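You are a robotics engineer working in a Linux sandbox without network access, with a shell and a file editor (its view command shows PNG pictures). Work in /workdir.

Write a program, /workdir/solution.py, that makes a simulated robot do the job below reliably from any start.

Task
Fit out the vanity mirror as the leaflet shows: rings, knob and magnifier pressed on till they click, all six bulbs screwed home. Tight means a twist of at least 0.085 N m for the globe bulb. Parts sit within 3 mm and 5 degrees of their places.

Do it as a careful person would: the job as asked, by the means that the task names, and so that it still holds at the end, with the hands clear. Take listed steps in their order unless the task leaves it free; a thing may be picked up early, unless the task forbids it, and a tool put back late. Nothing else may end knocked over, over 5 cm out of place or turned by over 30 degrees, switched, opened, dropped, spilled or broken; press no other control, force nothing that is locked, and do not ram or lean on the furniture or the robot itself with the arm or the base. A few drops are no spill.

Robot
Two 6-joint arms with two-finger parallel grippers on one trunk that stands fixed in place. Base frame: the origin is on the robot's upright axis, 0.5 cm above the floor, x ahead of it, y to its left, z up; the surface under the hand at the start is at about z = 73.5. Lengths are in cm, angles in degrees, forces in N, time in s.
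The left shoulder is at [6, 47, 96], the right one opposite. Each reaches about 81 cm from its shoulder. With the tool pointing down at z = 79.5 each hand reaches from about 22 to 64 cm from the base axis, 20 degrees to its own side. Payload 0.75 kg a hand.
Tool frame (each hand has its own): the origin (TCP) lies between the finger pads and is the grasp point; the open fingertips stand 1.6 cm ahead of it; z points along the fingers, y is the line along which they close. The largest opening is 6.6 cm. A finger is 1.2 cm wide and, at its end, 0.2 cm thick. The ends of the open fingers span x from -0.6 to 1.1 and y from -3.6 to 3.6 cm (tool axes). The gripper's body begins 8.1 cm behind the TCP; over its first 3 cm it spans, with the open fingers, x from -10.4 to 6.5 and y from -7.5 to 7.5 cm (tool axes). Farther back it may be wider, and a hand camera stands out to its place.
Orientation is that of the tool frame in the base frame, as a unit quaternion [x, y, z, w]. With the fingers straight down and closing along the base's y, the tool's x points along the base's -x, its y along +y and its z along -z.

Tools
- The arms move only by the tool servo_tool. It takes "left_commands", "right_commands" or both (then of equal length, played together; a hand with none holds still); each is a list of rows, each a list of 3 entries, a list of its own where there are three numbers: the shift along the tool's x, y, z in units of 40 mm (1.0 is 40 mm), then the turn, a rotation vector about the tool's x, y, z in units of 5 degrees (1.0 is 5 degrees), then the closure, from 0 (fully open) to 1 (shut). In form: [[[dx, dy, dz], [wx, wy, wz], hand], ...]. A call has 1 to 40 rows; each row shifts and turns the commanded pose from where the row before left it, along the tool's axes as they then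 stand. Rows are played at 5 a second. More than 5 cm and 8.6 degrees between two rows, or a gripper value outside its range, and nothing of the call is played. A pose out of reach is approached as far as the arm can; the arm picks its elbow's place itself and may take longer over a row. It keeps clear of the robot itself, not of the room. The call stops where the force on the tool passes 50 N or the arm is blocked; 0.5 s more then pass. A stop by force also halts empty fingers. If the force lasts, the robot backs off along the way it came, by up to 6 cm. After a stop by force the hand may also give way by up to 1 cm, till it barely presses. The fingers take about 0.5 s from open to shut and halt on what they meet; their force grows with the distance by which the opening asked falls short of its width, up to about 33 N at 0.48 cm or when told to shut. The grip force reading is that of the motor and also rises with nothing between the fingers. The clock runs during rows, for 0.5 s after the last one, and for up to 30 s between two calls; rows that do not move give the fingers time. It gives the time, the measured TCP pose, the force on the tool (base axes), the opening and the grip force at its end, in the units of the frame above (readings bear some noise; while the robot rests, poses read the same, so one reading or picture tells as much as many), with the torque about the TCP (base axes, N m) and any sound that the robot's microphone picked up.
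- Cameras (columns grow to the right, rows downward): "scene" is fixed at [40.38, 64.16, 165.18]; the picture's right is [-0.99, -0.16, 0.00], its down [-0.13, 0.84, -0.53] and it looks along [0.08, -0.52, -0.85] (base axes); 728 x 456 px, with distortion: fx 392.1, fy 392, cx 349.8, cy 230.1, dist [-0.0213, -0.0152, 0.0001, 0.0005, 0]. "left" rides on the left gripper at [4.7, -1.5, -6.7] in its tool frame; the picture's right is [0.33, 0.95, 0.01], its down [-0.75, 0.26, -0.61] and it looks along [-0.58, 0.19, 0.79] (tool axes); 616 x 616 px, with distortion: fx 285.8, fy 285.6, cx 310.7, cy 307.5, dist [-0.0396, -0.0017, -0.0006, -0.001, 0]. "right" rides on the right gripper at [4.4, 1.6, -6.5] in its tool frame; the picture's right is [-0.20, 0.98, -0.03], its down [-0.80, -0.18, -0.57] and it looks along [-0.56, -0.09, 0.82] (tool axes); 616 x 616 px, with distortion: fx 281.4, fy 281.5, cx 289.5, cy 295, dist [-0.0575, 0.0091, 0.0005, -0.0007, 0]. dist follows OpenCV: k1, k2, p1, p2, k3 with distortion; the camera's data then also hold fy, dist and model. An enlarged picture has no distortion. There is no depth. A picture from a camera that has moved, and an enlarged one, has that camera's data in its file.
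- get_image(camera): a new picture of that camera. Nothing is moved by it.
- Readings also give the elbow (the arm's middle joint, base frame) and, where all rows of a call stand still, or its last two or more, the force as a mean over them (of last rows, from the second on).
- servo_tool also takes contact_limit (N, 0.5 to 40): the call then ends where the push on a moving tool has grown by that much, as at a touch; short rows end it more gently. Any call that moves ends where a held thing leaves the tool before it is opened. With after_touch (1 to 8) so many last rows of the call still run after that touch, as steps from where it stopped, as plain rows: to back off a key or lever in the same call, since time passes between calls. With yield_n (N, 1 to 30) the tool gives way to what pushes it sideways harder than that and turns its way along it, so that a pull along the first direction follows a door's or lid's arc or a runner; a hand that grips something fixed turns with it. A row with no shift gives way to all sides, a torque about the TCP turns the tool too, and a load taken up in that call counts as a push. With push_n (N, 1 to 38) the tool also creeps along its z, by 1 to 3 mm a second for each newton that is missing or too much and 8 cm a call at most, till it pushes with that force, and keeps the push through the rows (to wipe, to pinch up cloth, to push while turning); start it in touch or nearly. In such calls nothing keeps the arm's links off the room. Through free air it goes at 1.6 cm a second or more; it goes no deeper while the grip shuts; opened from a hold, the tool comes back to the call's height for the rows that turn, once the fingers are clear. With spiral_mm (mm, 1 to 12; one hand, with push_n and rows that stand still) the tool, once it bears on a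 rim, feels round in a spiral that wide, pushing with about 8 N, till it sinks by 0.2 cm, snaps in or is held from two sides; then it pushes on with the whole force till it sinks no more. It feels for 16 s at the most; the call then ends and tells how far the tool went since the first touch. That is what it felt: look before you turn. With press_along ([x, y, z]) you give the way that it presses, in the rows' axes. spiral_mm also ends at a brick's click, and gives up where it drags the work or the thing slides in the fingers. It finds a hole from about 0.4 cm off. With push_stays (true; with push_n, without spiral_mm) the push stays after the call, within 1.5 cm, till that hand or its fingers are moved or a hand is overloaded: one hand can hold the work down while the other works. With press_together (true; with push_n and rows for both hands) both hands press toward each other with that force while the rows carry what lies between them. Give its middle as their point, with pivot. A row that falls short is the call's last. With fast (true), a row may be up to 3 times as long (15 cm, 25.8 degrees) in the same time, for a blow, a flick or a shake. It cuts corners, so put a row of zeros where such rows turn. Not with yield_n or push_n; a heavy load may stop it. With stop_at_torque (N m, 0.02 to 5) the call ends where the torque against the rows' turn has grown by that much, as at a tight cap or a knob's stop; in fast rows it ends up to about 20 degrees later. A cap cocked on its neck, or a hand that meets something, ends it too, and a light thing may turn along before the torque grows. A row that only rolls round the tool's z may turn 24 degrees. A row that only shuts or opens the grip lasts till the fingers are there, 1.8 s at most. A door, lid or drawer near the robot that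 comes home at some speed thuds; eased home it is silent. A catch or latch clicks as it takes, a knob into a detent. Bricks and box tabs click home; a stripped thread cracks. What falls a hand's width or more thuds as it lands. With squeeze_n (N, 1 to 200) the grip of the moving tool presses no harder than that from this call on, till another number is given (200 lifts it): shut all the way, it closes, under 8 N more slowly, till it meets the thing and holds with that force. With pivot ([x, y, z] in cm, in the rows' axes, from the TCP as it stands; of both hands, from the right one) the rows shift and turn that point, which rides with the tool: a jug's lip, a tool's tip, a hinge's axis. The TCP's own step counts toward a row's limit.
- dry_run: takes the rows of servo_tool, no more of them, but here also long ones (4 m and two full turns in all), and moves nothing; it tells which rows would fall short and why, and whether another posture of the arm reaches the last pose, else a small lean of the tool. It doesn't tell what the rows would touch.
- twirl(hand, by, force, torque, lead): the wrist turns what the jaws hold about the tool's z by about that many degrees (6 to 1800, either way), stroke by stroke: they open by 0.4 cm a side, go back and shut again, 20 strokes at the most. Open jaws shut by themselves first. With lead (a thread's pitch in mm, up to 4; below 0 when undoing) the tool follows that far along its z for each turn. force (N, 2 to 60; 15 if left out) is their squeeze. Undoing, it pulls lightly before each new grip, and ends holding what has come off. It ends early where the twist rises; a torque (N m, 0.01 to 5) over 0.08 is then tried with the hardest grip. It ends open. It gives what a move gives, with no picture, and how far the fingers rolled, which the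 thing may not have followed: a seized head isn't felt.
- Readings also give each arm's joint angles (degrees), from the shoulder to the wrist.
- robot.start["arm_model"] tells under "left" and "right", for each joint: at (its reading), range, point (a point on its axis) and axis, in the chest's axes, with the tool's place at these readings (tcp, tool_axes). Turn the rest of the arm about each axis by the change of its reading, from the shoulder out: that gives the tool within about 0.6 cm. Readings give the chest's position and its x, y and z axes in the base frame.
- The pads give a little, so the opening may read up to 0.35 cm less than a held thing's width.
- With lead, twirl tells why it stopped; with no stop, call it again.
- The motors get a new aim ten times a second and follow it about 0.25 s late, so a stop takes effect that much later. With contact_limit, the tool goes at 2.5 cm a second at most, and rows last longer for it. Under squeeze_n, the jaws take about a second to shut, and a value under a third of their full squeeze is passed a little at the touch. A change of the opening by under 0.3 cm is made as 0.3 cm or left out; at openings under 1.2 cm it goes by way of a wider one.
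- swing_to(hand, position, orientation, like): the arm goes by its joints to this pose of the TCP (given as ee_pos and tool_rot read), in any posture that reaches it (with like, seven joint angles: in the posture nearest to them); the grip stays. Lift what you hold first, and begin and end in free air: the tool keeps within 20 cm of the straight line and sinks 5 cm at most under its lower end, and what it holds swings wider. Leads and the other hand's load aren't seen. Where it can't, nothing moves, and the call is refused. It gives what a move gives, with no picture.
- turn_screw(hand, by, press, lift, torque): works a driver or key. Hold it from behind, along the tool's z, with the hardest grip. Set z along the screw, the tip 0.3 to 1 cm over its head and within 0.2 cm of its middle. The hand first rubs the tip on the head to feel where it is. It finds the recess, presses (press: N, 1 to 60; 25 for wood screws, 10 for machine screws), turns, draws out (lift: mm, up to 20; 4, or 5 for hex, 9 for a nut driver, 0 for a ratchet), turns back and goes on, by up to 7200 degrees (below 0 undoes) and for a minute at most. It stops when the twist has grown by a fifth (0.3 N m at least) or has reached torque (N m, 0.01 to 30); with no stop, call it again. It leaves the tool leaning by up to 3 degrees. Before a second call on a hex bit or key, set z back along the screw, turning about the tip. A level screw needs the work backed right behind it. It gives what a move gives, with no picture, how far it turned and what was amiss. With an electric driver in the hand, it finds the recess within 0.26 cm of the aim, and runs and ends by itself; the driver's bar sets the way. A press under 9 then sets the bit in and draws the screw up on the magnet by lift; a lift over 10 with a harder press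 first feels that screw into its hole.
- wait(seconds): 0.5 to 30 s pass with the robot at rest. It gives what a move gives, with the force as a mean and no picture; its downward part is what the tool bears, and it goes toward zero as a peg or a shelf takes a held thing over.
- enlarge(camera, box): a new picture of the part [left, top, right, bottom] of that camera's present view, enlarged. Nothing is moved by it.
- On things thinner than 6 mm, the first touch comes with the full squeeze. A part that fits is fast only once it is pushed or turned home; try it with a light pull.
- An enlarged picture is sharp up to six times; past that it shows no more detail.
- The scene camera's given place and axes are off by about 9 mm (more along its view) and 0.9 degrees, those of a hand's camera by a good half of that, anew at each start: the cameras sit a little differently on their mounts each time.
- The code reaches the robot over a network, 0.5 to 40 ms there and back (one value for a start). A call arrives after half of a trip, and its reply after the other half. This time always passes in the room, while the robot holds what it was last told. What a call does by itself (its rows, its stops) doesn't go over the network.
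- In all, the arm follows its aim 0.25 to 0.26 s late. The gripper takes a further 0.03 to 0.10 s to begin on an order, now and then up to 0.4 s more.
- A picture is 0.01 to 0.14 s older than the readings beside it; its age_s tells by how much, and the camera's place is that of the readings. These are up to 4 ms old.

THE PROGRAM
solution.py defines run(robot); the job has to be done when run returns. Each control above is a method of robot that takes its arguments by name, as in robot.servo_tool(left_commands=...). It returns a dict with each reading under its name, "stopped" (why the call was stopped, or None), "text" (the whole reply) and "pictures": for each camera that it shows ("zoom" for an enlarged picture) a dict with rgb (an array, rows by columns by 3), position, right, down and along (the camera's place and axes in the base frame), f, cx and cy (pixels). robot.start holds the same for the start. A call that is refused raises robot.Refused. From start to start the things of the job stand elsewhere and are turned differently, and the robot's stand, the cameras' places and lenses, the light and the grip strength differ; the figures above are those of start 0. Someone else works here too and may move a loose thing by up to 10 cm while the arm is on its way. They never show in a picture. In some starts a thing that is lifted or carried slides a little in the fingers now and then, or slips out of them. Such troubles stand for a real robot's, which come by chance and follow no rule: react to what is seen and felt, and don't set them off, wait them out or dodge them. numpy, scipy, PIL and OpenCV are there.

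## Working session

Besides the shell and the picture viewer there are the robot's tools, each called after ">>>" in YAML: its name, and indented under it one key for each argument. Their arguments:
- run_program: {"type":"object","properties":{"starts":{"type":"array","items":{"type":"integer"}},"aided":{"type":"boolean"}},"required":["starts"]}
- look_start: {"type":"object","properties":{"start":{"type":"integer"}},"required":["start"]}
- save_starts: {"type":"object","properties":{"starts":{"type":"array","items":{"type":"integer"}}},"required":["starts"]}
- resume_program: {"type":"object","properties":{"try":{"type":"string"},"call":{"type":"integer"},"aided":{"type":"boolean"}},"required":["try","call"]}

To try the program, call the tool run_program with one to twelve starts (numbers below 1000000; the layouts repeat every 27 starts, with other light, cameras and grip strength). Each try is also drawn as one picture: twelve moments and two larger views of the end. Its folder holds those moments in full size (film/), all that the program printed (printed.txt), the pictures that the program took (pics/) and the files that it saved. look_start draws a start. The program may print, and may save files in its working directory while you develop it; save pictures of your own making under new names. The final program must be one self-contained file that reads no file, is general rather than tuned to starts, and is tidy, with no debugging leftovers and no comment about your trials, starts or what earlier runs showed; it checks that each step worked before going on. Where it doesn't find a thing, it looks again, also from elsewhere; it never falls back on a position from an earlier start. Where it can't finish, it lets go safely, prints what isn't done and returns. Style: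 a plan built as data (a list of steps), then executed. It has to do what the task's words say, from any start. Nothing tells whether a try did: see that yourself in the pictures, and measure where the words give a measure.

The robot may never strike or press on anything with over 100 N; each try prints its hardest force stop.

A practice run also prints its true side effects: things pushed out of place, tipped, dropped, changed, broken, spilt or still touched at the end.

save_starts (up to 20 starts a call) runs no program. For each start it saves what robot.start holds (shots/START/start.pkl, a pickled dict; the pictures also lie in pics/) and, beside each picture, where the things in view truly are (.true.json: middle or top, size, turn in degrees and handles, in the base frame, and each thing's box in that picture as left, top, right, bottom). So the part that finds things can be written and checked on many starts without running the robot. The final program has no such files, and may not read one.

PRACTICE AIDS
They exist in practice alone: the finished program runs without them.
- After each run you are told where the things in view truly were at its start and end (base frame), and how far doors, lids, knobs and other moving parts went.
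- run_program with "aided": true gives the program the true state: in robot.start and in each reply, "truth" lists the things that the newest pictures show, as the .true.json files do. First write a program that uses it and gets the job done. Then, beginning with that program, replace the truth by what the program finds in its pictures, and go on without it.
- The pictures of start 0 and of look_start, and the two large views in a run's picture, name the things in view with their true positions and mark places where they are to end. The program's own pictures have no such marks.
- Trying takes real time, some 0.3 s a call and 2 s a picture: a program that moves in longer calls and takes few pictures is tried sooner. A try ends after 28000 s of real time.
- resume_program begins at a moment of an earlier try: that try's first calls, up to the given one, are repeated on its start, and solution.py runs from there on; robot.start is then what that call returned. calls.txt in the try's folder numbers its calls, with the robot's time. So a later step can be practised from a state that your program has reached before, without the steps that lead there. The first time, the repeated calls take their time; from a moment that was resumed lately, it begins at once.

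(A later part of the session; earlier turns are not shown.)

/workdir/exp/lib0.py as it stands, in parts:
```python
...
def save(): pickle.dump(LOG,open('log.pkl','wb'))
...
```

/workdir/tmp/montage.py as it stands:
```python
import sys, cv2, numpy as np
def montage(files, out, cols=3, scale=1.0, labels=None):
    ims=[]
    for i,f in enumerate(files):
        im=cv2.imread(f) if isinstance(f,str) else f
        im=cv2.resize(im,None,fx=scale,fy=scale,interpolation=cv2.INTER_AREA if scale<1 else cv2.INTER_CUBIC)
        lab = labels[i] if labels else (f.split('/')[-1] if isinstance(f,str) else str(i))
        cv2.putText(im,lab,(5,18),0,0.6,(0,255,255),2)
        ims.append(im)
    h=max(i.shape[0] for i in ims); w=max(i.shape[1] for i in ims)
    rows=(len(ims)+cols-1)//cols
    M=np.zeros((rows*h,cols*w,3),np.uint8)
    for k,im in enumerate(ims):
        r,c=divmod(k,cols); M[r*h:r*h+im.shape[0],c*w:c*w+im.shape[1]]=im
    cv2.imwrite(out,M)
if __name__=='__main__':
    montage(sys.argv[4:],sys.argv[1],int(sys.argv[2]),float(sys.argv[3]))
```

View /workdir/runs/064_start493/film.png

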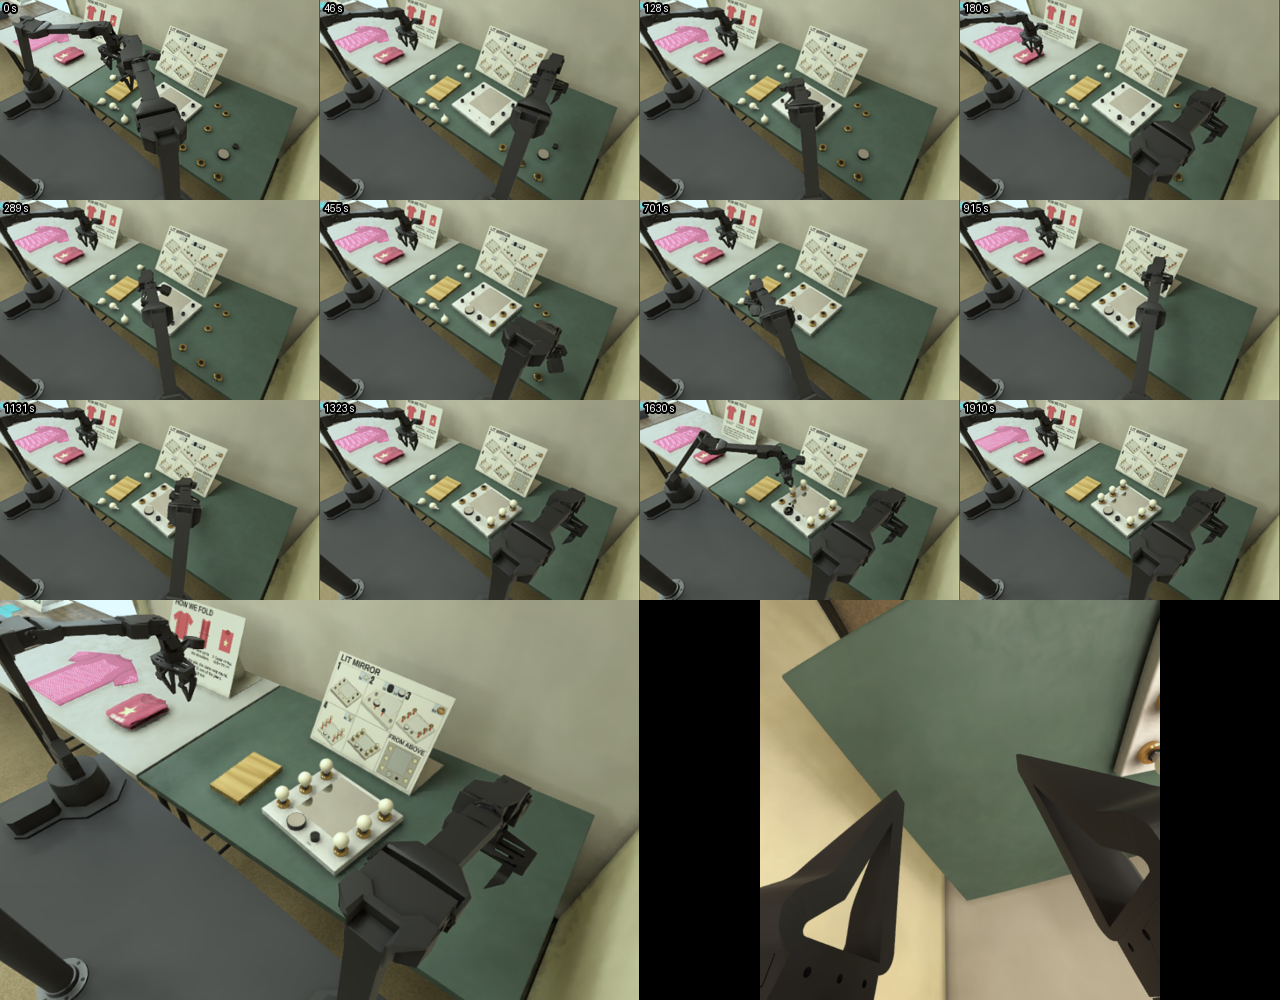

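```bash
cd /workdir && cat > tmp/ends.py <<'E'
import sys,glob
from PIL import Image,ImageDraw
R=sys.argv[1:]; W,H=600,450
out=Image.new('RGB',(3*W,H*((len(R)+2)//3)))
for k,r in enumerate(R):
    im=Image.open(sorted(glob.glob(f'/workdir/runs/{r}/film/*'))[-1]).convert('RGB').crop((200,110,460,305)).resize((W,H),Image.LANCZOS)
    ImageDraw.Draw(im).text((5,5),r,fill='red'); out.paste(im,(k%3*W,k//3*H))
out.save('/workdir/tmp/ends.png')
E
python tmp/ends.py 064_start491 064_start494 064_start496 064_start497 064_start499 064_start502; for d in runs/064_*; do echo $d $(grep -ci "snap\|click" $d/calls.txt) $(grep -ci "thud\|crack" $d/calls.txt); done; head -3 runs/064_start492/calls.txt; grep -n -i "stop" runs/064_start492/calls.txt | head
```

```text
runs/064_start491 0 0
runs/064_start492 0 0
runs/064_start493 0 0
runs/064_start494 0 0
runs/064_start495 0 0
runs/064_start496 0 0
runs/064_start497 0 0
runs/064_start498 0 0
runs/064_start499 0 0
runs/064_start500 0 0
runs/064_start501 0 0
runs/064_start502 0 0
1 1.2 s swing_to
2 3.0 s swing_to
3 5.5 s servo_tool
```

View /workdir/tmp/ends.png

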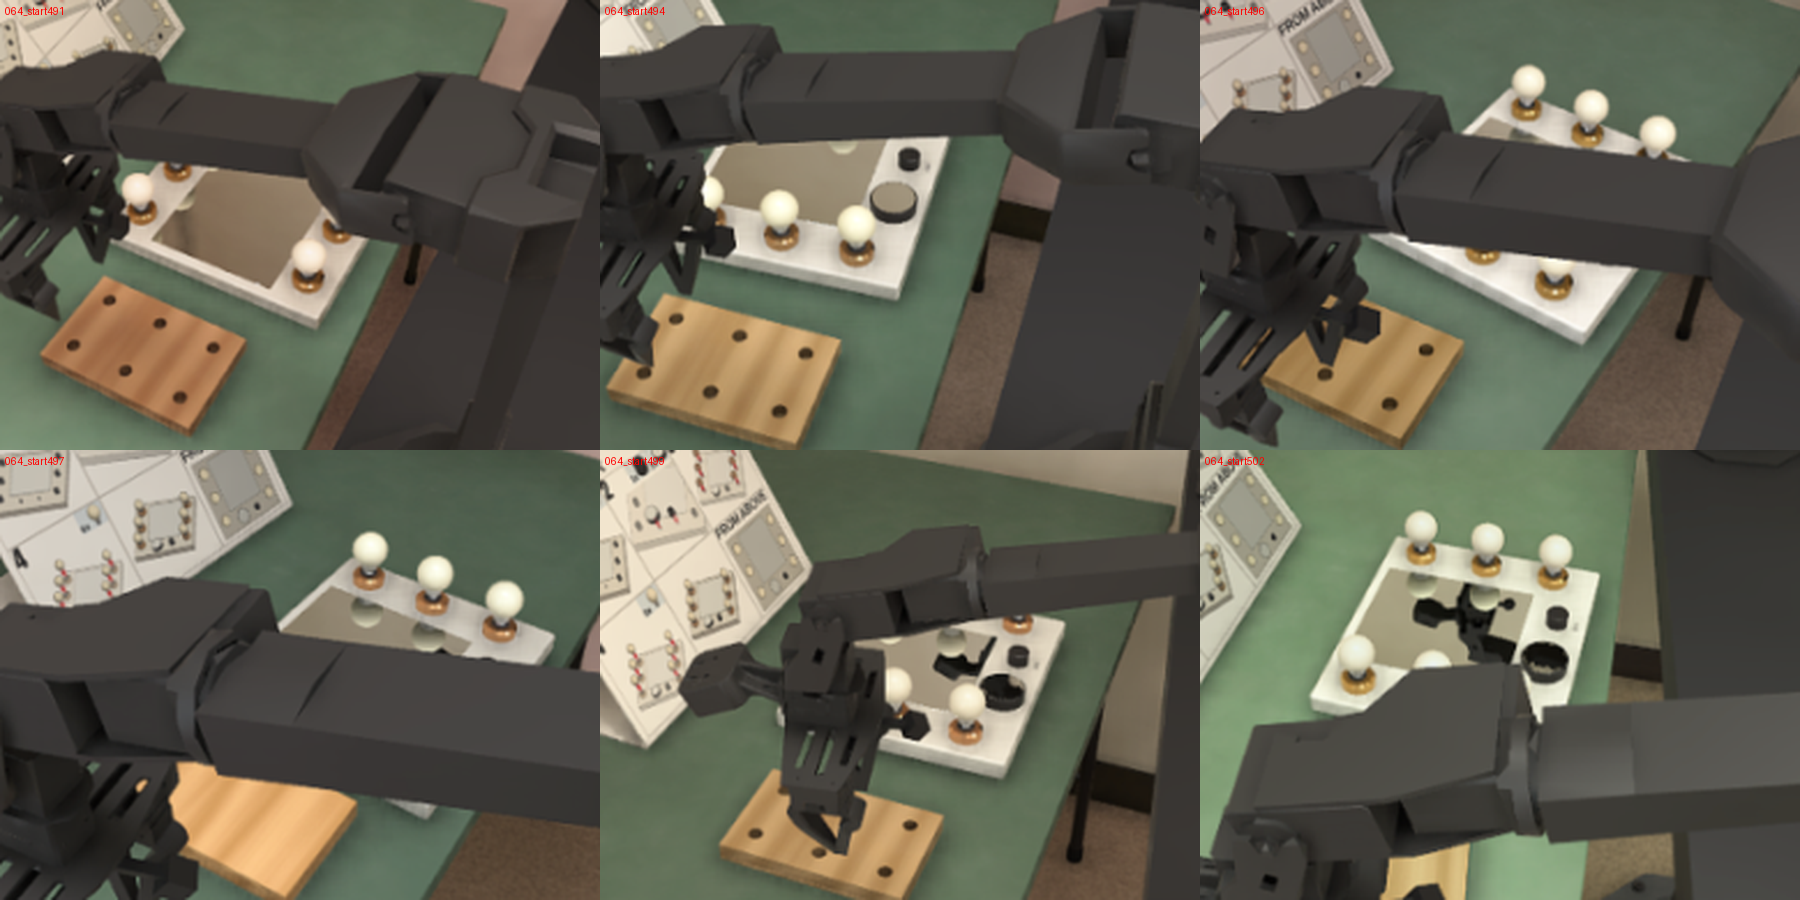

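```bash
cd /workdir && cat > tmp/last2.py <<'E'
# last wide picture of the mirror: the one taken from the lookout before the last bulb is screwed, and the very last
import sys,glob,json
sys.path.insert(0,'/workdir/tmp')
from montage import montage
files=[];labels=[]
for r in sys.argv[1:]:
    p=sorted(glob.glob(f'/workdir/runs/{r}/pics/*.png'),key=lambda f:int(f.split('/')[-1].split('_')[0]))[-7:]
    f=max(p,key=lambda f:json.load(open(f[:-3]+'json'))['position'][2])
    files.append(f);labels.append(r+' '+f.split('/')[-1])
montage(files,'/workdir/tmp/last.png',3,0.9,labels)
E
python tmp/last2.py 064_start491 064_start494 064_start496 064_start497 064_start499 064_start502
```

```text
(no output)
```

View /workdir/tmp/last.png

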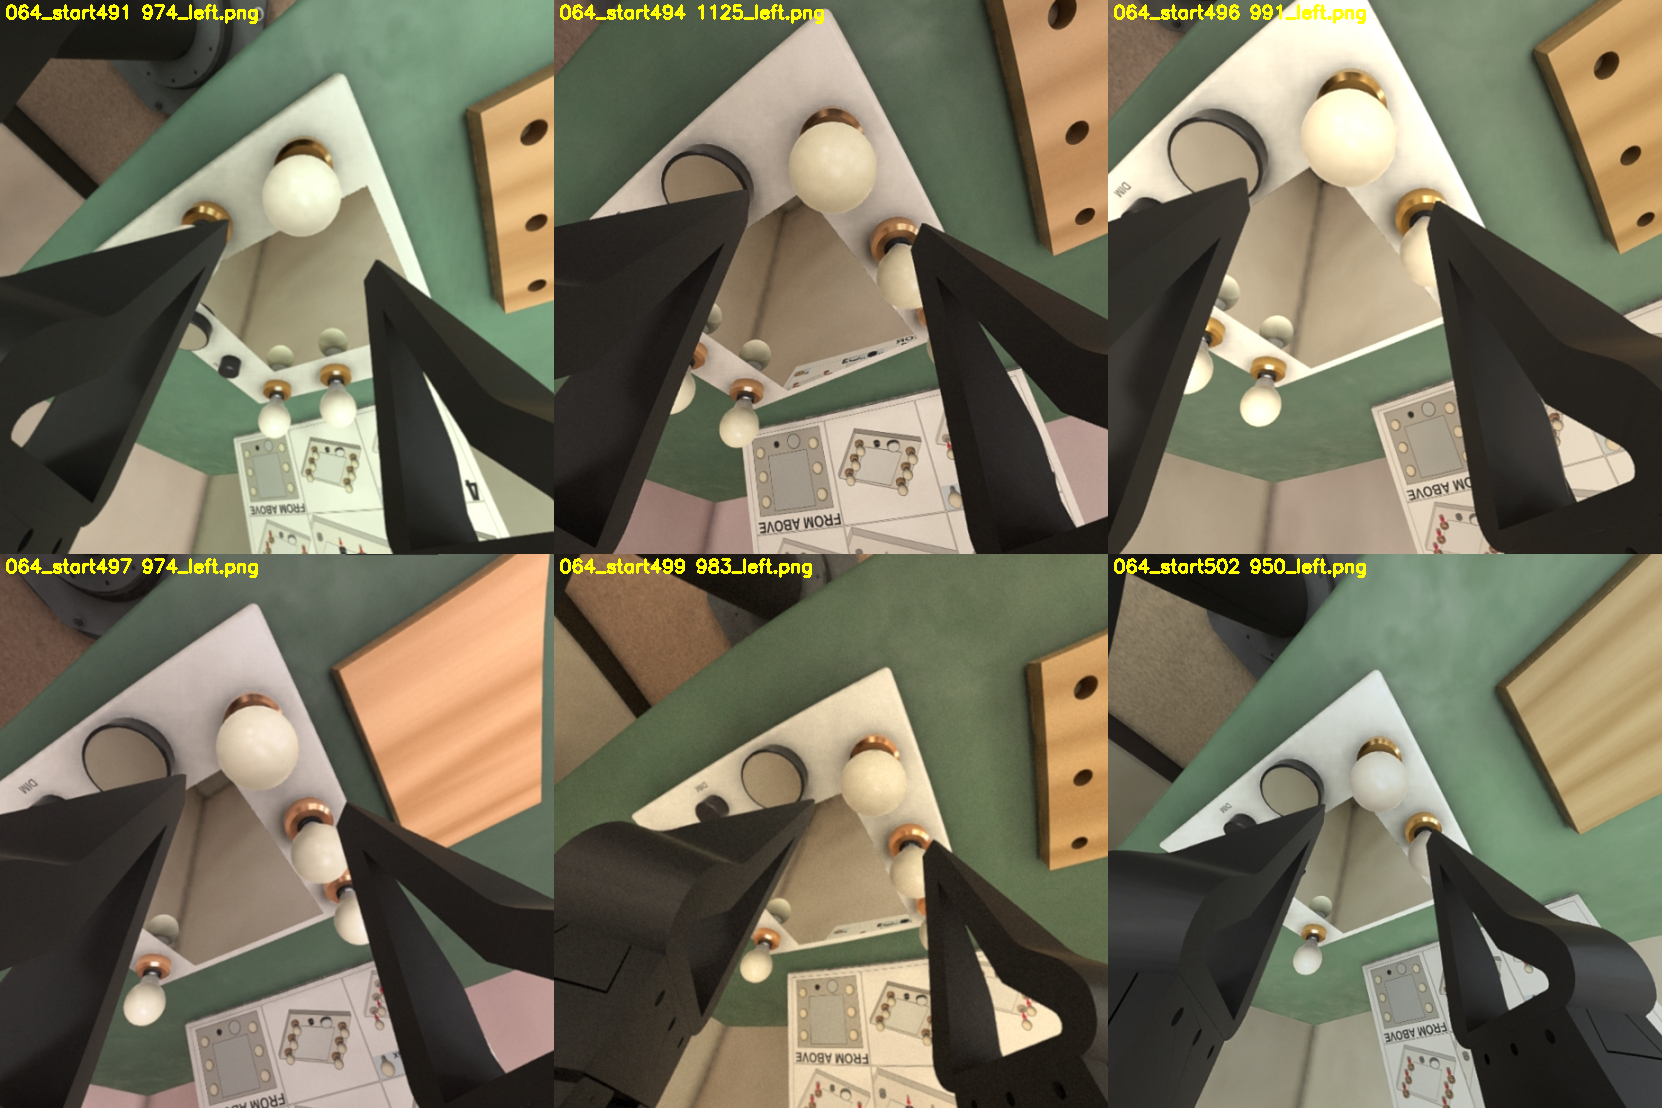

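>>> run_program:
  starts: [503,504,505,506,507,508,509,510,511,512,513,514]

```text
start 503: the program ran to its end; ended at 1719 s after 972 calls; force stops 0; side effects: none; picture: runs/065_start503/film.png
truly, at the start (base frame, cm): 
truly, at the end (base frame, cm): 
The mirror is fitted out.

start 504: the program ran to its end; ended at 1640 s after 923 calls; force stops 0; side effects: none; picture: runs/065_start504/film.png
truly, at the start (base frame, cm): vanity mirror middle [41.8, 4.3, 75.7], turned -84.0 degrees; trim ring middle [66.3, -28.7, 74.3], turned -66.0 degrees; trim ring middle [39.4, -24.2, 74.3], turned -4.0 degrees; trim ring middle [50.3, -21.2, 74.3], turned 139.0 degrees; trim ring middle [50.7, -30.3, 74.3], turned -146.0 degrees; trim ring middle [46.4, -35.0, 74.3], turned -82.0 degrees; trim ring middle [60.3, -10.0, 74.3], turned -2.0 degrees; globe bulb middle [62.4, 35.6, 75.2], turned 86.0 degrees; globe bulb middle [25.7, 22.8, 75.2], turned 81.0 degrees; globe bulb middle [60.1, 18.6, 75.2], turned -104.0 degrees; globe bulb middle [28.4, 31.7, 75.1], turned -84.0 degrees; globe bulb middle [37.7, 48.8, 75.1], turned -56.0 degrees; globe bulb middle [55.0, 27.2, 75.1], turned -139.0 degrees; dimmer knob middle [64.8, -18.4, 74.5], turned -14.0 degrees; magnifying mirror middle [35.5, -31.8, 74.4], turned 164.0 degrees; bulb rack middle [41.9, 30.6, 74.7], turned -85.0 degrees
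truly, at the end (base frame, cm): vanity mirror middle [41.3, 4.8, 75.7], turned -84.0 degrees; trim ring middle [40.7, 16.4, 76.9], turned -98.0 degrees; trim ring middle [43.0, -6.7, 76.9], turned 117.0 degrees; trim ring middle [51.4, -5.9, 76.9], turned 169.0 degrees; trim ring middle [49.2, 17.2, 76.9], turned 13.0 degrees; trim ring middle [32.2, 15.6, 76.9], turned 42.0 degrees; globe bulb middle [49.2, 17.2, 79.5], turned -27.0 degrees; globe bulb middle [43.0, -6.7, 79.5], turned 75.0 degrees; globe bulb middle [40.7, 16.4, 79.5], turned 1.0 degrees; globe bulb middle [51.4, -5.9, 79.5], turned 90.0 degrees; globe bulb middle [32.2, 15.6, 79.5], turned 1.0 degrees; magnifying mirror middle [31.0, 7.3, 77.0], turned -17.0 degrees; bulb rack middle [41.9, 30.6, 74.7], turned -85.0 degrees
The mirror is fitted out.

start 505: the program ran to its end; ended at 1619 s after 911 calls; force stops 0; side effects: none; picture: runs/065_start505/film.png
truly, at the start (base frame, cm): vanity mirror middle [47.6, 1.3, 76.6], turned -95.0 degrees; trim ring middle [40.3, -26.7, 75.2], turned 39.0 degrees; trim ring middle [50.6, -34.1, 75.2], turned -4.0 degrees; trim ring middle [53.1, -18.4, 75.2], turned -68.0 degrees; trim ring middle [35.1, -20.4, 75.2], turned 36.0 degrees; trim ring middle [41.3, -16.9, 75.2], turned -161.0 degrees; trim ring middle [57.6, -36.5, 75.2], turned 97.0 degrees; globe bulb middle [35.5, 23.2, 76.1], turned -158.0 degrees; globe bulb middle [36.0, 45.1, 76.1], turned -150.0 degrees; globe bulb middle [66.4, 12.3, 76.1], turned 175.0 degrees; globe bulb middle [62.4, 33.2, 76.1], turned 48.0 degrees; globe bulb middle [56.4, 42.0, 76.1], turned -91.0 degrees; globe bulb middle [66.2, 22.1, 76.0], turned -112.0 degrees; dimmer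 knob middle [70.7, -28.5, 75.4], turned -82.0 degrees; magnifying mirror middle [38.7, -39.2, 75.3], turned -58.0 degrees; bulb rack middle [49.0, 30.8, 75.6], turned -93.0 degrees
truly, at the end (base frame, cm): vanity mirror middle [47.1, 1.3, 76.6], turned -96.0 degrees; trim ring middle [48.9, 12.7, 77.8], turned -97.0 degrees; trim ring middle [46.4, -10.3, 77.8], turned 101.0 degrees; trim ring middle [37.9, -9.4, 77.8], turned -129.0 degrees; trim ring middle [57.3, 11.8, 77.8], turned -41.0 degrees; trim ring middle [40.4, 13.7, 77.8], turned 140.0 degrees; trim ring middle [54.8, -11.3, 77.8], turned 155.0 degrees; globe bulb middle [40.4, 13.7, 80.4], turned -14.0 degrees; globe bulb middle [46.4, -10.3, 80.4], turned 30.0 degrees; globe bulb middle [54.8, -11.3, 80.4], turned -152.0 degrees; globe bulb middle [48.9, 12.7, 80.4], turned -29.0 degrees; globe bulb middle [57.3, 11.8, 80.4], turned 16.0 degrees; globe bulb middle [37.9, -9.4, 80.4], turned 90.0 degrees; dimmer knob middle [36.7, -1.6, 78.0], turned -8.0 degrees; magnifying mirror middle [37.6, 5.8, 77.9], turned -165.0 degrees; bulb rack middle [49.0, 30.8, 75.6], turned -93.0 degrees
The mirror is fitted out.

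start 506: the program ran to its end; ended at 1509 s after 843 calls; force stops 0; side effects: none; picture: runs/065_start506/film.png
truly, at the start (base frame, cm): 
truly, at the end (base frame, cm): 
The mirror is fitted out.

start 507: the program ran to its end; ended at 2502 s after 1396 calls; force stops 0; side effects: none; picture: runs/065_start507/film.png
truly, at the start (base frame, cm): vanity mirror middle [50.9, -2.1, 75.8], turned -8.0 degrees; trim ring middle [30.8, -22.7, 74.4], turned 22.0 degrees; trim ring middle [45.2, -36.7, 74.4], turned 76.0 degrees; trim ring middle [61.4, -27.3, 74.4], turned 29.0 degrees; trim ring middle [51.5, -42.6, 74.4], turned 95.0 degrees; trim ring middle [67.7, -35.6, 74.4], turned -56.0 degrees; trim ring middle [34.8, -39.8, 74.4], turned 6.0 degrees; globe bulb middle [63.2, 31.6, 75.4], turned 70.0 degrees; globe bulb middle [35.5, 32.6, 75.4], turned -23.0 degrees; globe bulb middle [64.7, 20.2, 75.4], turned 53.0 degrees; globe bulb middle [59.0, 16.8, 75.3], turned -87.0 degrees; globe bulb middle [56.5, 40.2, 75.4], turned -87.0 degrees; globe bulb middle [32.4, 20.4, 75.4], turned 92.0 degrees; dimmer knob middle [40.1, -27.8, 74.6], turned -58.0 degrees; magnifying mirror middle [55.3, -26.6, 74.5], turned 105.0 degrees; bulb rack middle [49.0, 25.8, 74.8], turned -96.0 degrees
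truly, at the end (base frame, cm): vanity mirror middle [48.8, -2.3, 75.8], turned -13.0 degrees; trim ring middle [60.2, -4.5, 77.0], turned -113.0 degrees; trim ring middle [35.7, -7.5, 77.0], turned -73.0 degrees; trim ring middle [58.3, -12.8, 77.0], turned 23.0 degrees; trim ring middle [62.2, 3.7, 77.0], turned 43.0 degrees; trim ring middle [39.6, 9.1, 77.0], turned -15.0 degrees; trim ring middle [37.6, 0.8, 77.0], turned -121.0 degrees; globe bulb middle [60.2, -4.5, 79.6], turned 116.0 degrees; globe bulb middle [62.2, 3.7, 79.6], turned 56.0 degrees; globe bulb middle [37.6, 0.8, 79.6], turned 118.0 degrees; globe bulb middle [39.6, 9.1, 79.6], turned -31.0 degrees; globe bulb middle [58.3, -12.8, 79.6], turned 172.0 degrees; globe bulb middle [35.7, -7.5, 79.6], turned 89.0 degrees; dimmer knob middle [50.4, -13.0, 77.2], turned -123.0 degrees; magnifying mirror middle [43.1, -11.3, 77.1], turned -14.0 degrees; bulb rack middle [49.0, 25.8, 74.8], turned -96.0 degrees
Setback: the ring is no longer where it was
The mirror is fitted out.

start 508: the program ran to its end; ended at 1882 s after 1046 calls; force stops 0; side effects: none; picture: runs/065_start508/film.png
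truly, at the start (base frame, cm): vanity mirror middle [43.3, -4.1, 75.7], turned -179.0 degrees; trim ring middle [48.5, -21.4, 74.3], turned 25.0 degrees; trim ring middle [35.5, -44.3, 74.3], turned -169.0 degrees; trim ring middle [66.1, -16.2, 74.3], turned -170.0 degrees; trim ring middle [58.5, -39.7, 74.3], turned 5.0 degrees; trim ring middle [43.6, -31.4, 74.3], turned -151.0 degrees; trim ring middle [32.1, -32.3, 74.3], turned 69.0 degrees; globe bulb middle [64.1, 34.1, 75.2], turned 40.0 degrees; globe bulb middle [64.3, 22.8, 75.2], turned 24.0 degrees; globe bulb middle [50.3, 36.3, 75.2], turned -62.0 degrees; globe bulb middle [36.9, 35.6, 75.2], turned 130.0 degrees; globe bulb middle [64.0, -5.0, 75.2], turned -162.0 degrees; globe bulb middle [63.3, 10.2, 75.1], turned 73.0 degrees; dimmer knob middle [39.5, -24.8, 74.5], turned 47.0 degrees; magnifying mirror middle [54.9, -29.5, 74.4], turned -165.0 degrees; bulb rack middle [46.0, 24.2, 74.7], turned -89.0 degrees
truly, at the end (base frame, cm): vanity mirror middle [42.4, -3.9, 75.7], turned 174.0 degrees; trim ring middle [30.8, -3.3, 76.9], turned 108.0 degrees; trim ring middle [53.9, -5.6, 76.9], turned 65.0 degrees; trim ring middle [31.6, 5.2, 76.9], turned -88.0 degrees; trim ring middle [53.1, -14.0, 76.9], turned 89.0 degrees; trim ring middle [30.0, -11.8, 76.9], turned -40.0 degrees; trim ring middle [54.7, 2.9, 76.9], turned -40.0 degrees; globe bulb middle [30.8, -3.3, 79.5], turned -19.0 degrees; globe bulb middle [54.7, 2.9, 79.5], turned 42.0 degrees; globe bulb middle [30.0, -11.8, 79.5], turned -5.0 degrees; globe bulb middle [53.9, -5.6, 79.5], turned 25.0 degrees; globe bulb middle [53.1, -14.0, 79.5], turned -170.0 degrees; globe bulb middle [31.6, 5.2, 79.5], turned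 -25.0 degrees; dimmer knob middle [39.4, 6.4, 77.1], turned -80.0 degrees; magnifying mirror middle [46.9, 5.7, 77.0], turned 143.0 degrees; bulb rack middle [46.0, 24.2, 74.7], turned -89.0 degrees
The mirror is fitted out.

start 509: the program ran to its end; ended at 2218 s after 1249 calls; force stops 0; side effects: none; picture: runs/065_start509/film.png
truly, at the start (base frame, cm): vanity mirror middle [48.3, 4.7, 75.7], turned -179.0 degrees; trim ring middle [65.6, -25.0, 74.2], turned 138.0 degrees; trim ring middle [50.1, -40.7, 74.2], turned -125.0 degrees; trim ring middle [52.1, -19.8, 74.2], turned 132.0 degrees; trim ring middle [43.5, -22.6, 74.2], turned -7.0 degrees; trim ring middle [71.0, -18.8, 74.2], turned 18.0 degrees; trim ring middle [60.6, -33.0, 74.2], turned 46.0 degrees; globe bulb middle [62.2, 26.0, 75.2], turned 55.0 degrees; globe bulb middle [44.9, 39.8, 75.2], turned 26.0 degrees; globe bulb middle [31.8, 31.6, 75.2], turned -97.0 degrees; globe bulb middle [44.6, 25.8, 77.3], turned 160.0 degrees; globe bulb middle [35.8, 37.8, 75.2], turned 149.0 degrees; globe bulb middle [62.6, 35.1, 75.2], turned 32.0 degrees; dimmer knob middle [46.2, -32.4, 74.4], turned -95.0 degrees; magnifying mirror middle [57.8, -25.4, 74.3], turned -33.0 degrees; bulb rack middle [44.8, 29.2, 74.6], turned -94.0 degrees
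truly, at the end (base frame, cm): vanity mirror middle [47.8, 5.3, 75.7], turned 180.0 degrees; trim ring middle [36.2, 4.9, 76.8], turned 174.0 degrees; trim ring middle [59.3, -3.8, 76.8], turned 53.0 degrees; trim ring middle [59.5, 13.2, 76.8], turned 68.0 degrees; trim ring middle [59.4, 4.7, 76.8], turned -87.0 degrees; trim ring middle [36.3, 13.4, 76.8], turned 13.0 degrees; trim ring middle [36.1, -3.6, 76.8], turned 104.0 degrees; globe bulb middle [36.2, 4.9, 79.5], turned 117.0 degrees; globe bulb middle [59.5, 13.2, 79.5], turned 70.0 degrees; globe bulb middle [36.3, 13.4, 79.5], turned 105.0 degrees; globe bulb middle [59.3, -3.8, 79.5], turned -86.0 degrees; globe bulb middle [59.4, 4.7, 79.5], turned 102.0 degrees; globe bulb middle [36.1, -3.6, 79.5], turned 101.0 degrees; dimmer knob middle [43.9, 15.3, 77.1], turned -97.0 degrees; magnifying mirror middle [51.4, 15.3, 76.9], turned -83.0 degrees; bulb rack middle [44.8, 29.2, 74.6], turned -95.0 degrees
The mirror is fitted out.

start 510: the program ran to its end; ended at 1870 s after 1046 calls; force stops 0; side effects: none; picture: runs/065_start510/film.png
truly, at the start (base frame, cm): vanity mirror middle [45.7, -4.5, 76.8], turned -96.0 degrees; trim ring middle [62.1, -15.8, 75.3], turned -175.0 degrees; trim ring middle [50.8, -32.0, 75.3], turned -121.0 degrees; trim ring middle [43.2, -34.9, 75.3], turned 148.0 degrees; trim ring middle [36.5, -23.8, 75.3], turned -150.0 degrees; trim ring middle [35.4, -41.8, 75.3], turned -162.0 degrees; globe bulb middle [33.3, 22.1, 76.3], turned -53.0 degrees; globe bulb middle [62.7, 17.9, 76.3], turned 129.0 degrees; globe bulb middle [44.8, 36.9, 76.3], turned 103.0 degrees; globe bulb middle [37.0, 35.3, 76.3], turned -45.0 degrees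; globe bulb middle [41.3, 13.8, 76.3], turned 104.0 degrees; globe bulb middle [60.2, 35.0, 76.3], turned 116.0 degrees; dimmer knob middle [41.6, -25.5, 75.5], turned -128.0 degrees; magnifying mirror middle [60.9, -24.4, 75.4], turned 109.0 degrees; bulb rack middle [48.0, 22.1, 75.7], turned -96.0 degrees
truly, at the end (base frame, cm): vanity mirror middle [44.2, -4.8, 76.8], turned -99.0 degrees; trim ring middle [38.2, 8.0, 77.9], turned -55.0 degrees; trim ring middle [34.5, -14.9, 77.9], turned 78.0 degrees; trim ring middle [42.9, -16.3, 77.9], turned -79.0 degrees; trim ring middle [51.3, -17.7, 77.9], turned -1.0 degrees; trim ring middle [46.6, 6.6, 77.9], turned 6.0 degrees; trim ring middle [55.0, 5.2, 77.9], turned 103.0 degrees; globe bulb middle [55.0, 5.2, 80.5], turned 16.0 degrees; globe bulb middle [46.6, 6.6, 80.5], turned -31.0 degrees; globe bulb middle [42.9, -16.3, 80.5], turned 43.0 degrees; globe bulb middle [34.5, -14.9, 80.5], turned 59.0 degrees; globe bulb middle [38.2, 8.0, 80.5], turned -15.0 degrees; globe bulb middle [51.3, -17.7, 80.5], turned -152.0 degrees; dimmer knob middle [33.7, -7.1, 78.1], turned 18.0 degrees; magnifying mirror middle [34.9, 0.3, 78.0], turned -104.0 degrees; bulb rack middle [48.0, 22.1, 75.7], turned -96.0 degrees
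Setback: the ring is no longer where it was
The mirror is fitted out.

start 511: the program ran to its end; ended at 1574 s after 901 calls; force stops 0; side effects: none; picture: runs/065_start511/film.png
truly, at the start (base frame, cm): vanity mirror middle [40.4, -5.3, 75.5], turned -96.0 degrees; trim ring middle [28.5, -30.4, 74.1], turned -8.0 degrees; trim ring middle [44.3, -31.1, 74.1], turned -152.0 degrees; trim ring middle [67.8, -24.5, 74.1], turned 77.0 degrees; trim ring middle [52.9, -34.0, 74.1], turned 2.0 degrees; trim ring middle [48.5, -38.6, 74.1], turned 32.0 degrees; trim ring middle [56.1, -25.2, 74.1], turned -147.0 degrees; globe bulb middle [30.5, 21.7, 75.0], turned -148.0 degrees; globe bulb middle [46.2, 28.3, 77.2], turned -1.0 degrees; globe bulb middle [73.0, 31.3, 75.0], turned -53.0 degrees; globe bulb middle [62.5, 13.5, 75.1], turned -45.0 degrees; globe bulb middle [42.6, 39.7, 75.0], turned 76.0 degrees; globe bulb middle [50.9, 14.6, 75.1], turned -117.0 degrees; dimmer knob middle [34.2, -48.3, 74.3], turned -93.0 degrees; magnifying mirror middle [55.7, -41.7, 74.2], turned 21.0 degrees; bulb rack middle [46.6, 24.8, 74.5], turned -83.0 degrees
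truly, at the end (base frame, cm): vanity mirror middle [40.0, -5.2, 75.5], turned -95.0 degrees; trim ring middle [49.9, 5.6, 76.7], turned -128.0 degrees; trim ring middle [39.4, -16.8, 76.7], turned -122.0 degrees; trim ring middle [33.0, 7.1, 76.7], turned 47.0 degrees; trim ring middle [31.0, -16.0, 76.7], turned 78.0 degrees; trim ring middle [47.9, -17.5, 76.7], turned 92.0 degrees; trim ring middle [41.5, 6.3, 76.7], turned 140.0 degrees; globe bulb middle [47.9, -17.5, 79.3], turned -134.0 degrees; globe bulb middle [31.0, -16.0, 79.3], turned 75.0 degrees; globe bulb middle [41.5, 6.3, 79.3], turned -44.0 degrees; globe bulb middle [33.0, 7.1, 79.3], turned -14.0 degrees; globe bulb middle [39.4, -16.8, 79.3], turned 46.0 degrees; globe bulb middle [49.9, 5.6, 79.3], turned 2.0 degrees; magnifying mirror middle [30.3, -0.8, 76.8], turned -8.0 degrees; bulb rack middle [46.5, 24.8, 74.5], turned -83.0 degrees
The mirror is fitted out.

start 512: the program ran to its end; ended at 1611 s after 909 calls; force stops 0; side effects: none; picture: runs/065_start512/film.png
truly, at the start (base frame, cm): vanity mirror middle [40.9, -5.1, 75.7], turned -100.0 degrees; trim ring middle [47.6, -48.1, 74.2], turned -49.0 degrees; trim ring middle [42.1, -40.9, 74.2], turned -41.0 degrees; trim ring middle [48.1, -34.4, 74.2], turned 124.0 degrees; trim ring middle [39.0, -30.5, 74.2], turned -153.0 degrees; trim ring middle [60.3, -41.4, 74.2], turned -171.0 degrees; trim ring middle [57.8, -16.3, 74.2], turned 44.0 degrees; globe bulb middle [58.1, 13.4, 75.2], turned -166.0 degrees; globe bulb middle [65.8, 21.0, 75.2], turned 150.0 degrees; globe bulb middle [60.6, -3.8, 75.2], turned -33.0 degrees; globe bulb middle [28.4, 22.6, 75.1], turned -6.0 degrees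; globe bulb middle [57.6, 22.0, 75.2], turned -179.0 degrees; globe bulb middle [30.7, 29.9, 75.2], turned -131.0 degrees; dimmer knob middle [34.4, -39.9, 74.4], turned -167.0 degrees; magnifying mirror middle [39.1, -54.8, 74.3], turned 60.0 degrees; bulb rack middle [42.6, 19.5, 74.6], turned -92.0 degrees
truly, at the end (base frame, cm): vanity mirror middle [40.4, -5.1, 75.7], turned -100.0 degrees; trim ring middle [51.3, 4.7, 76.8], turned 176.0 degrees; trim ring middle [38.8, -16.6, 76.8], turned -23.0 degrees; trim ring middle [30.5, -15.1, 76.8], turned 123.0 degrees; trim ring middle [47.2, -18.1, 76.8], turned -139.0 degrees; trim ring middle [43.0, 6.2, 76.8], turned -98.0 degrees; trim ring middle [34.6, 7.8, 76.8], turned 164.0 degrees; globe bulb middle [30.5, -15.1, 79.5], turned -14.0 degrees; globe bulb middle [34.6, 7.8, 79.5], turned 14.0 degrees; globe bulb middle [47.2, -18.1, 79.5], turned -136.0 degrees; globe bulb middle [43.0, 6.2, 79.5], turned -14.0 degrees; globe bulb middle [38.8, -16.6, 79.5], turned 31.0 degrees; globe bulb middle [51.3, 4.7, 79.5], turned 17.0 degrees; dimmer knob middle [29.8, -7.2, 77.1], turned 89.0 degrees; magnifying mirror middle [31.2, 0.1, 76.9], turned 60.0 degrees; bulb rack middle [42.6, 19.5, 74.6], turned -92.0 degrees
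The mirror is fitted out.

start 513: the program ran to its end; ended at 2020 s after 1135 calls; force stops 0; side effects: none; picture: runs/065_start513/film.png
truly, at the start (base frame, cm): 
truly, at the end (base frame, cm): 
The mirror is fitted out.

start 514: the program ran to its end; ended at 1971 s after 1105 calls; force stops 0; side effects: none; picture: runs/065_start514/film.png
truly, at the start (base frame, cm): 
truly, at the end (base frame, cm): vanity mirror middle [52.7, 2.0, 76.7], turned 88.0 degrees; trim ring middle [52.5, 13.6, 77.9], turned 53.0 degrees; trim ring middle [44.0, 13.8, 77.9], turned -128.0 degrees; trim ring middle [51.9, -9.6, 77.9], turned -12.0 degrees; trim ring middle [61.0, 13.4, 77.9], turned 136.0 degrees; trim ring middle [60.4, -9.8, 77.9], turned -153.0 degrees; trim ring middle [43.4, -9.3, 77.9], turned -74.0 degrees; globe bulb middle [51.9, -9.6, 80.5], turned 63.0 degrees; globe bulb middle [44.0, 13.8, 80.5], turned -16.0 degrees; globe bulb middle [52.5, 13.6, 80.5], turned -15.0 degrees; globe bulb middle [43.4, -9.3, 80.5], turned 73.0 degrees; globe bulb middle [61.0, 13.4, 80.5], turned 0.0 degrees; globe bulb middle [60.4, -9.8, 80.5], turned 166.0 degrees; dimmer knob middle [62.8, 5.7, 78.1], turned -57.0 degrees; magnifying mirror middle [62.6, -1.8, 78.0], turned 22.0 degrees; bulb rack middle [46.6, 31.2, 75.7], turned 89.0 degrees
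The mirror is fitted out.
```

```bash
cd /workdir; python tmp/ends.py 065_start503 065_start504 065_start506 065_start511 065_start513; python tmp/last2.py 065_start503 065_start504 065_start506 065_start511 065_start513
```

```text
(no output)
```

View /workdir/tmp/ends.png

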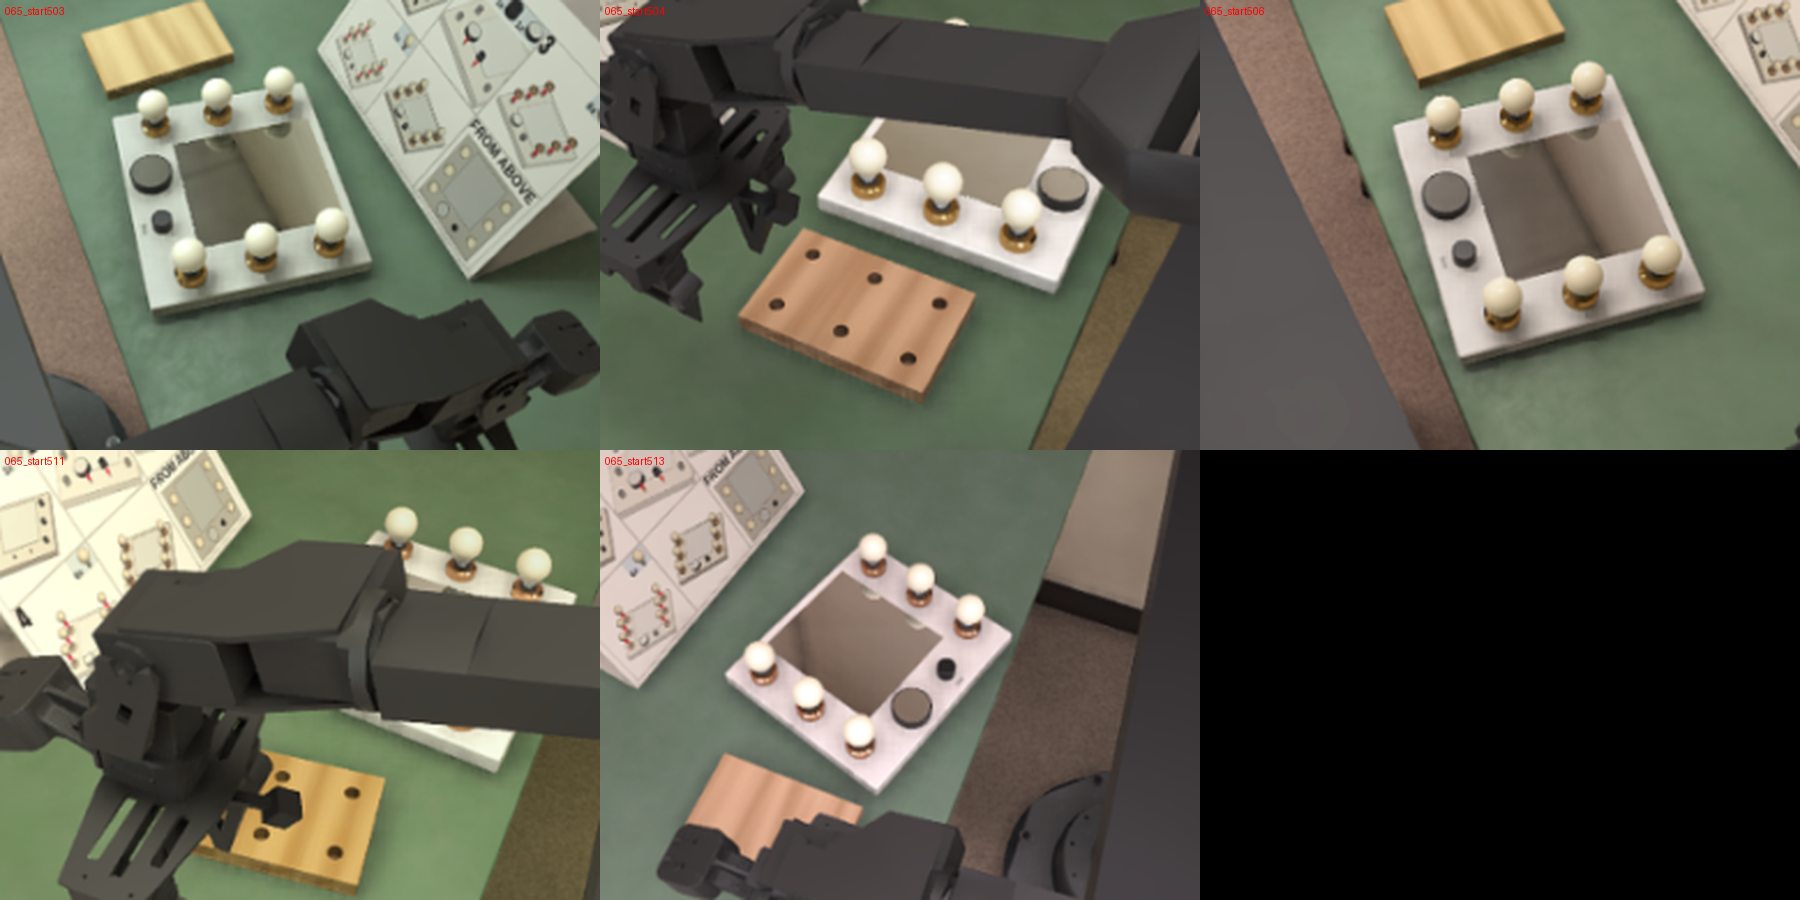

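View /workdir/tmp/last.png

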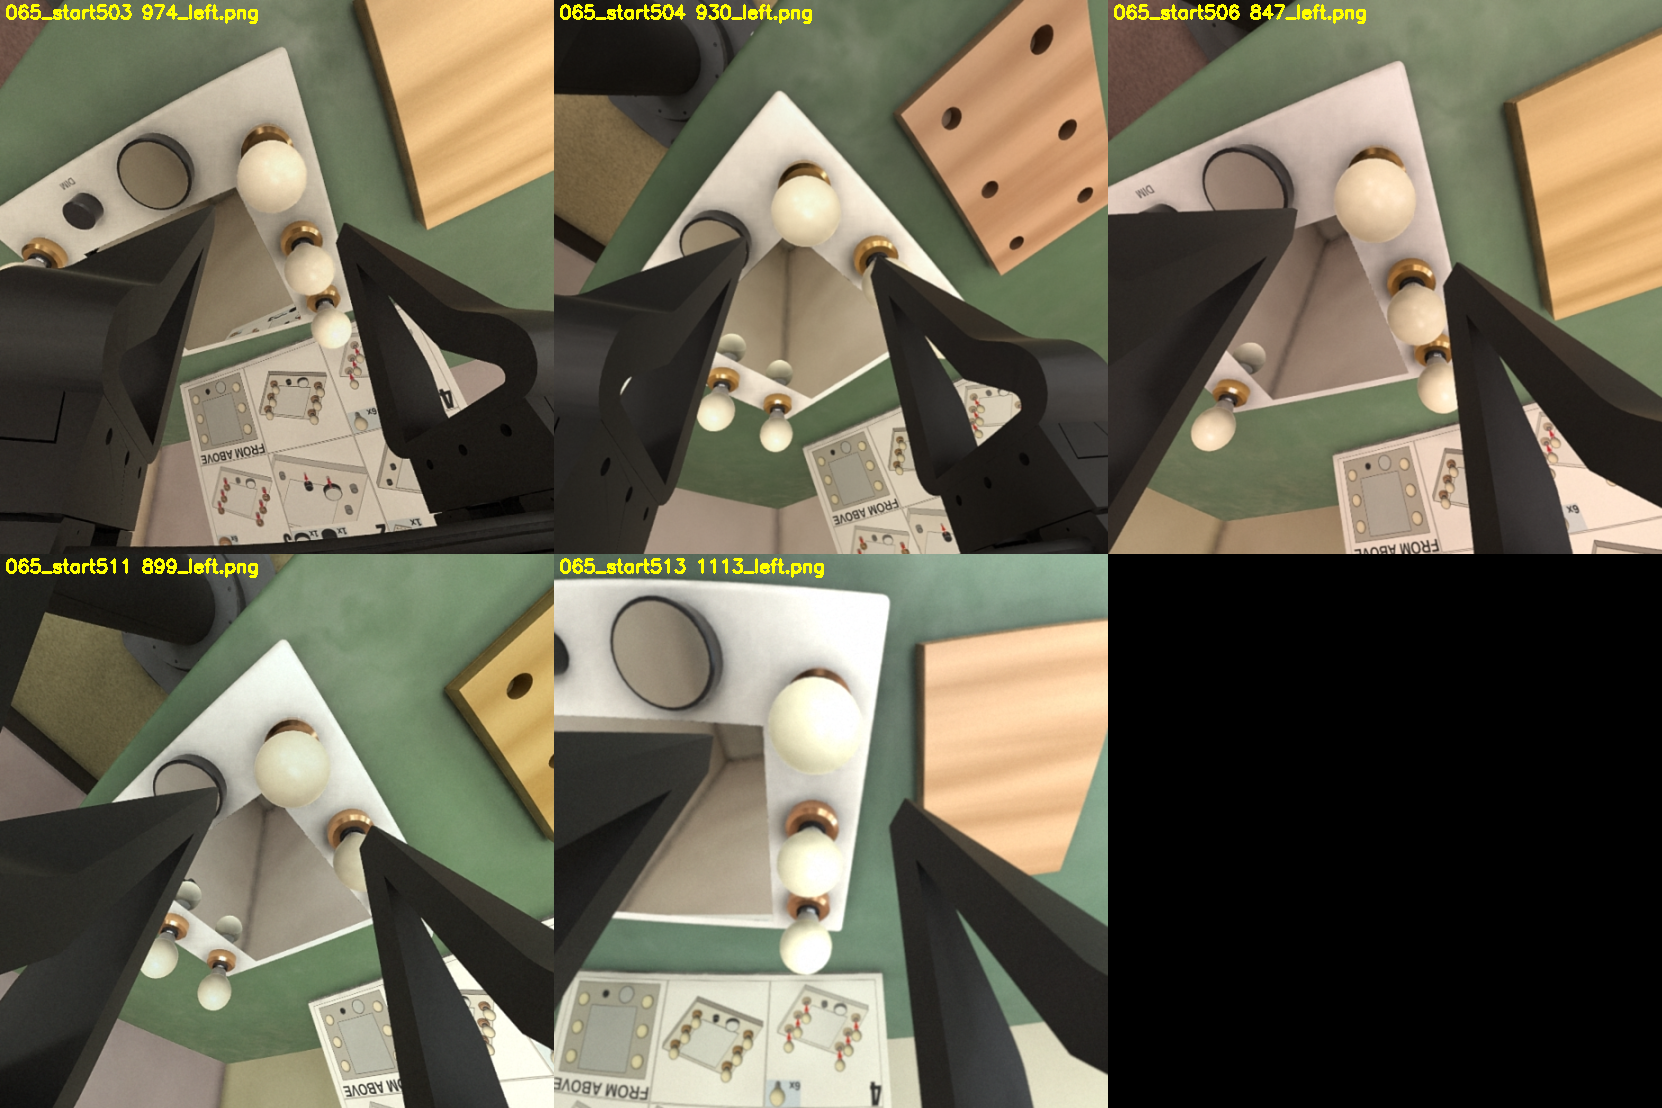

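```bash
cd /workdir && cat > tmp/spot.py <<'E'
# spot.py RUN:x,y,z ... : the latest hand picture that has this point well in its upper middle
import sys,glob,json,numpy as np
sys.path.insert(0,'/workdir/tmp')
from montage import montage
files=[];labels=[]
for a in sys.argv[1:]:
    r,p=a.split(':'); p=np.array([float(v) for v in p.split(',')])
    for f in sorted(glob.glob(f'/workdir/runs/{r}/pics/*.png'),key=lambda f:-int(f.split('/')[-1].split('_')[0])):
        c=json.load(open(f[:-3]+'json')); d=p-c['position']; z=d@c['along']; u,v=d@c['right']/z,d@c['down']/z
        if z>3 and abs(u)<0.8 and -0.9<v<-0.38: files.append(f); labels.append(r+' '+f.split('/')[-1]); break
montage(files,'/workdir/tmp/last.png',3,0.8,labels)
E
python tmp/spot.py 065_start504:34.5,-7.6,80 065_start504:31.8,-0.2,78 065_start511:29.7,-8.3,78
```

```text
(no output)
```

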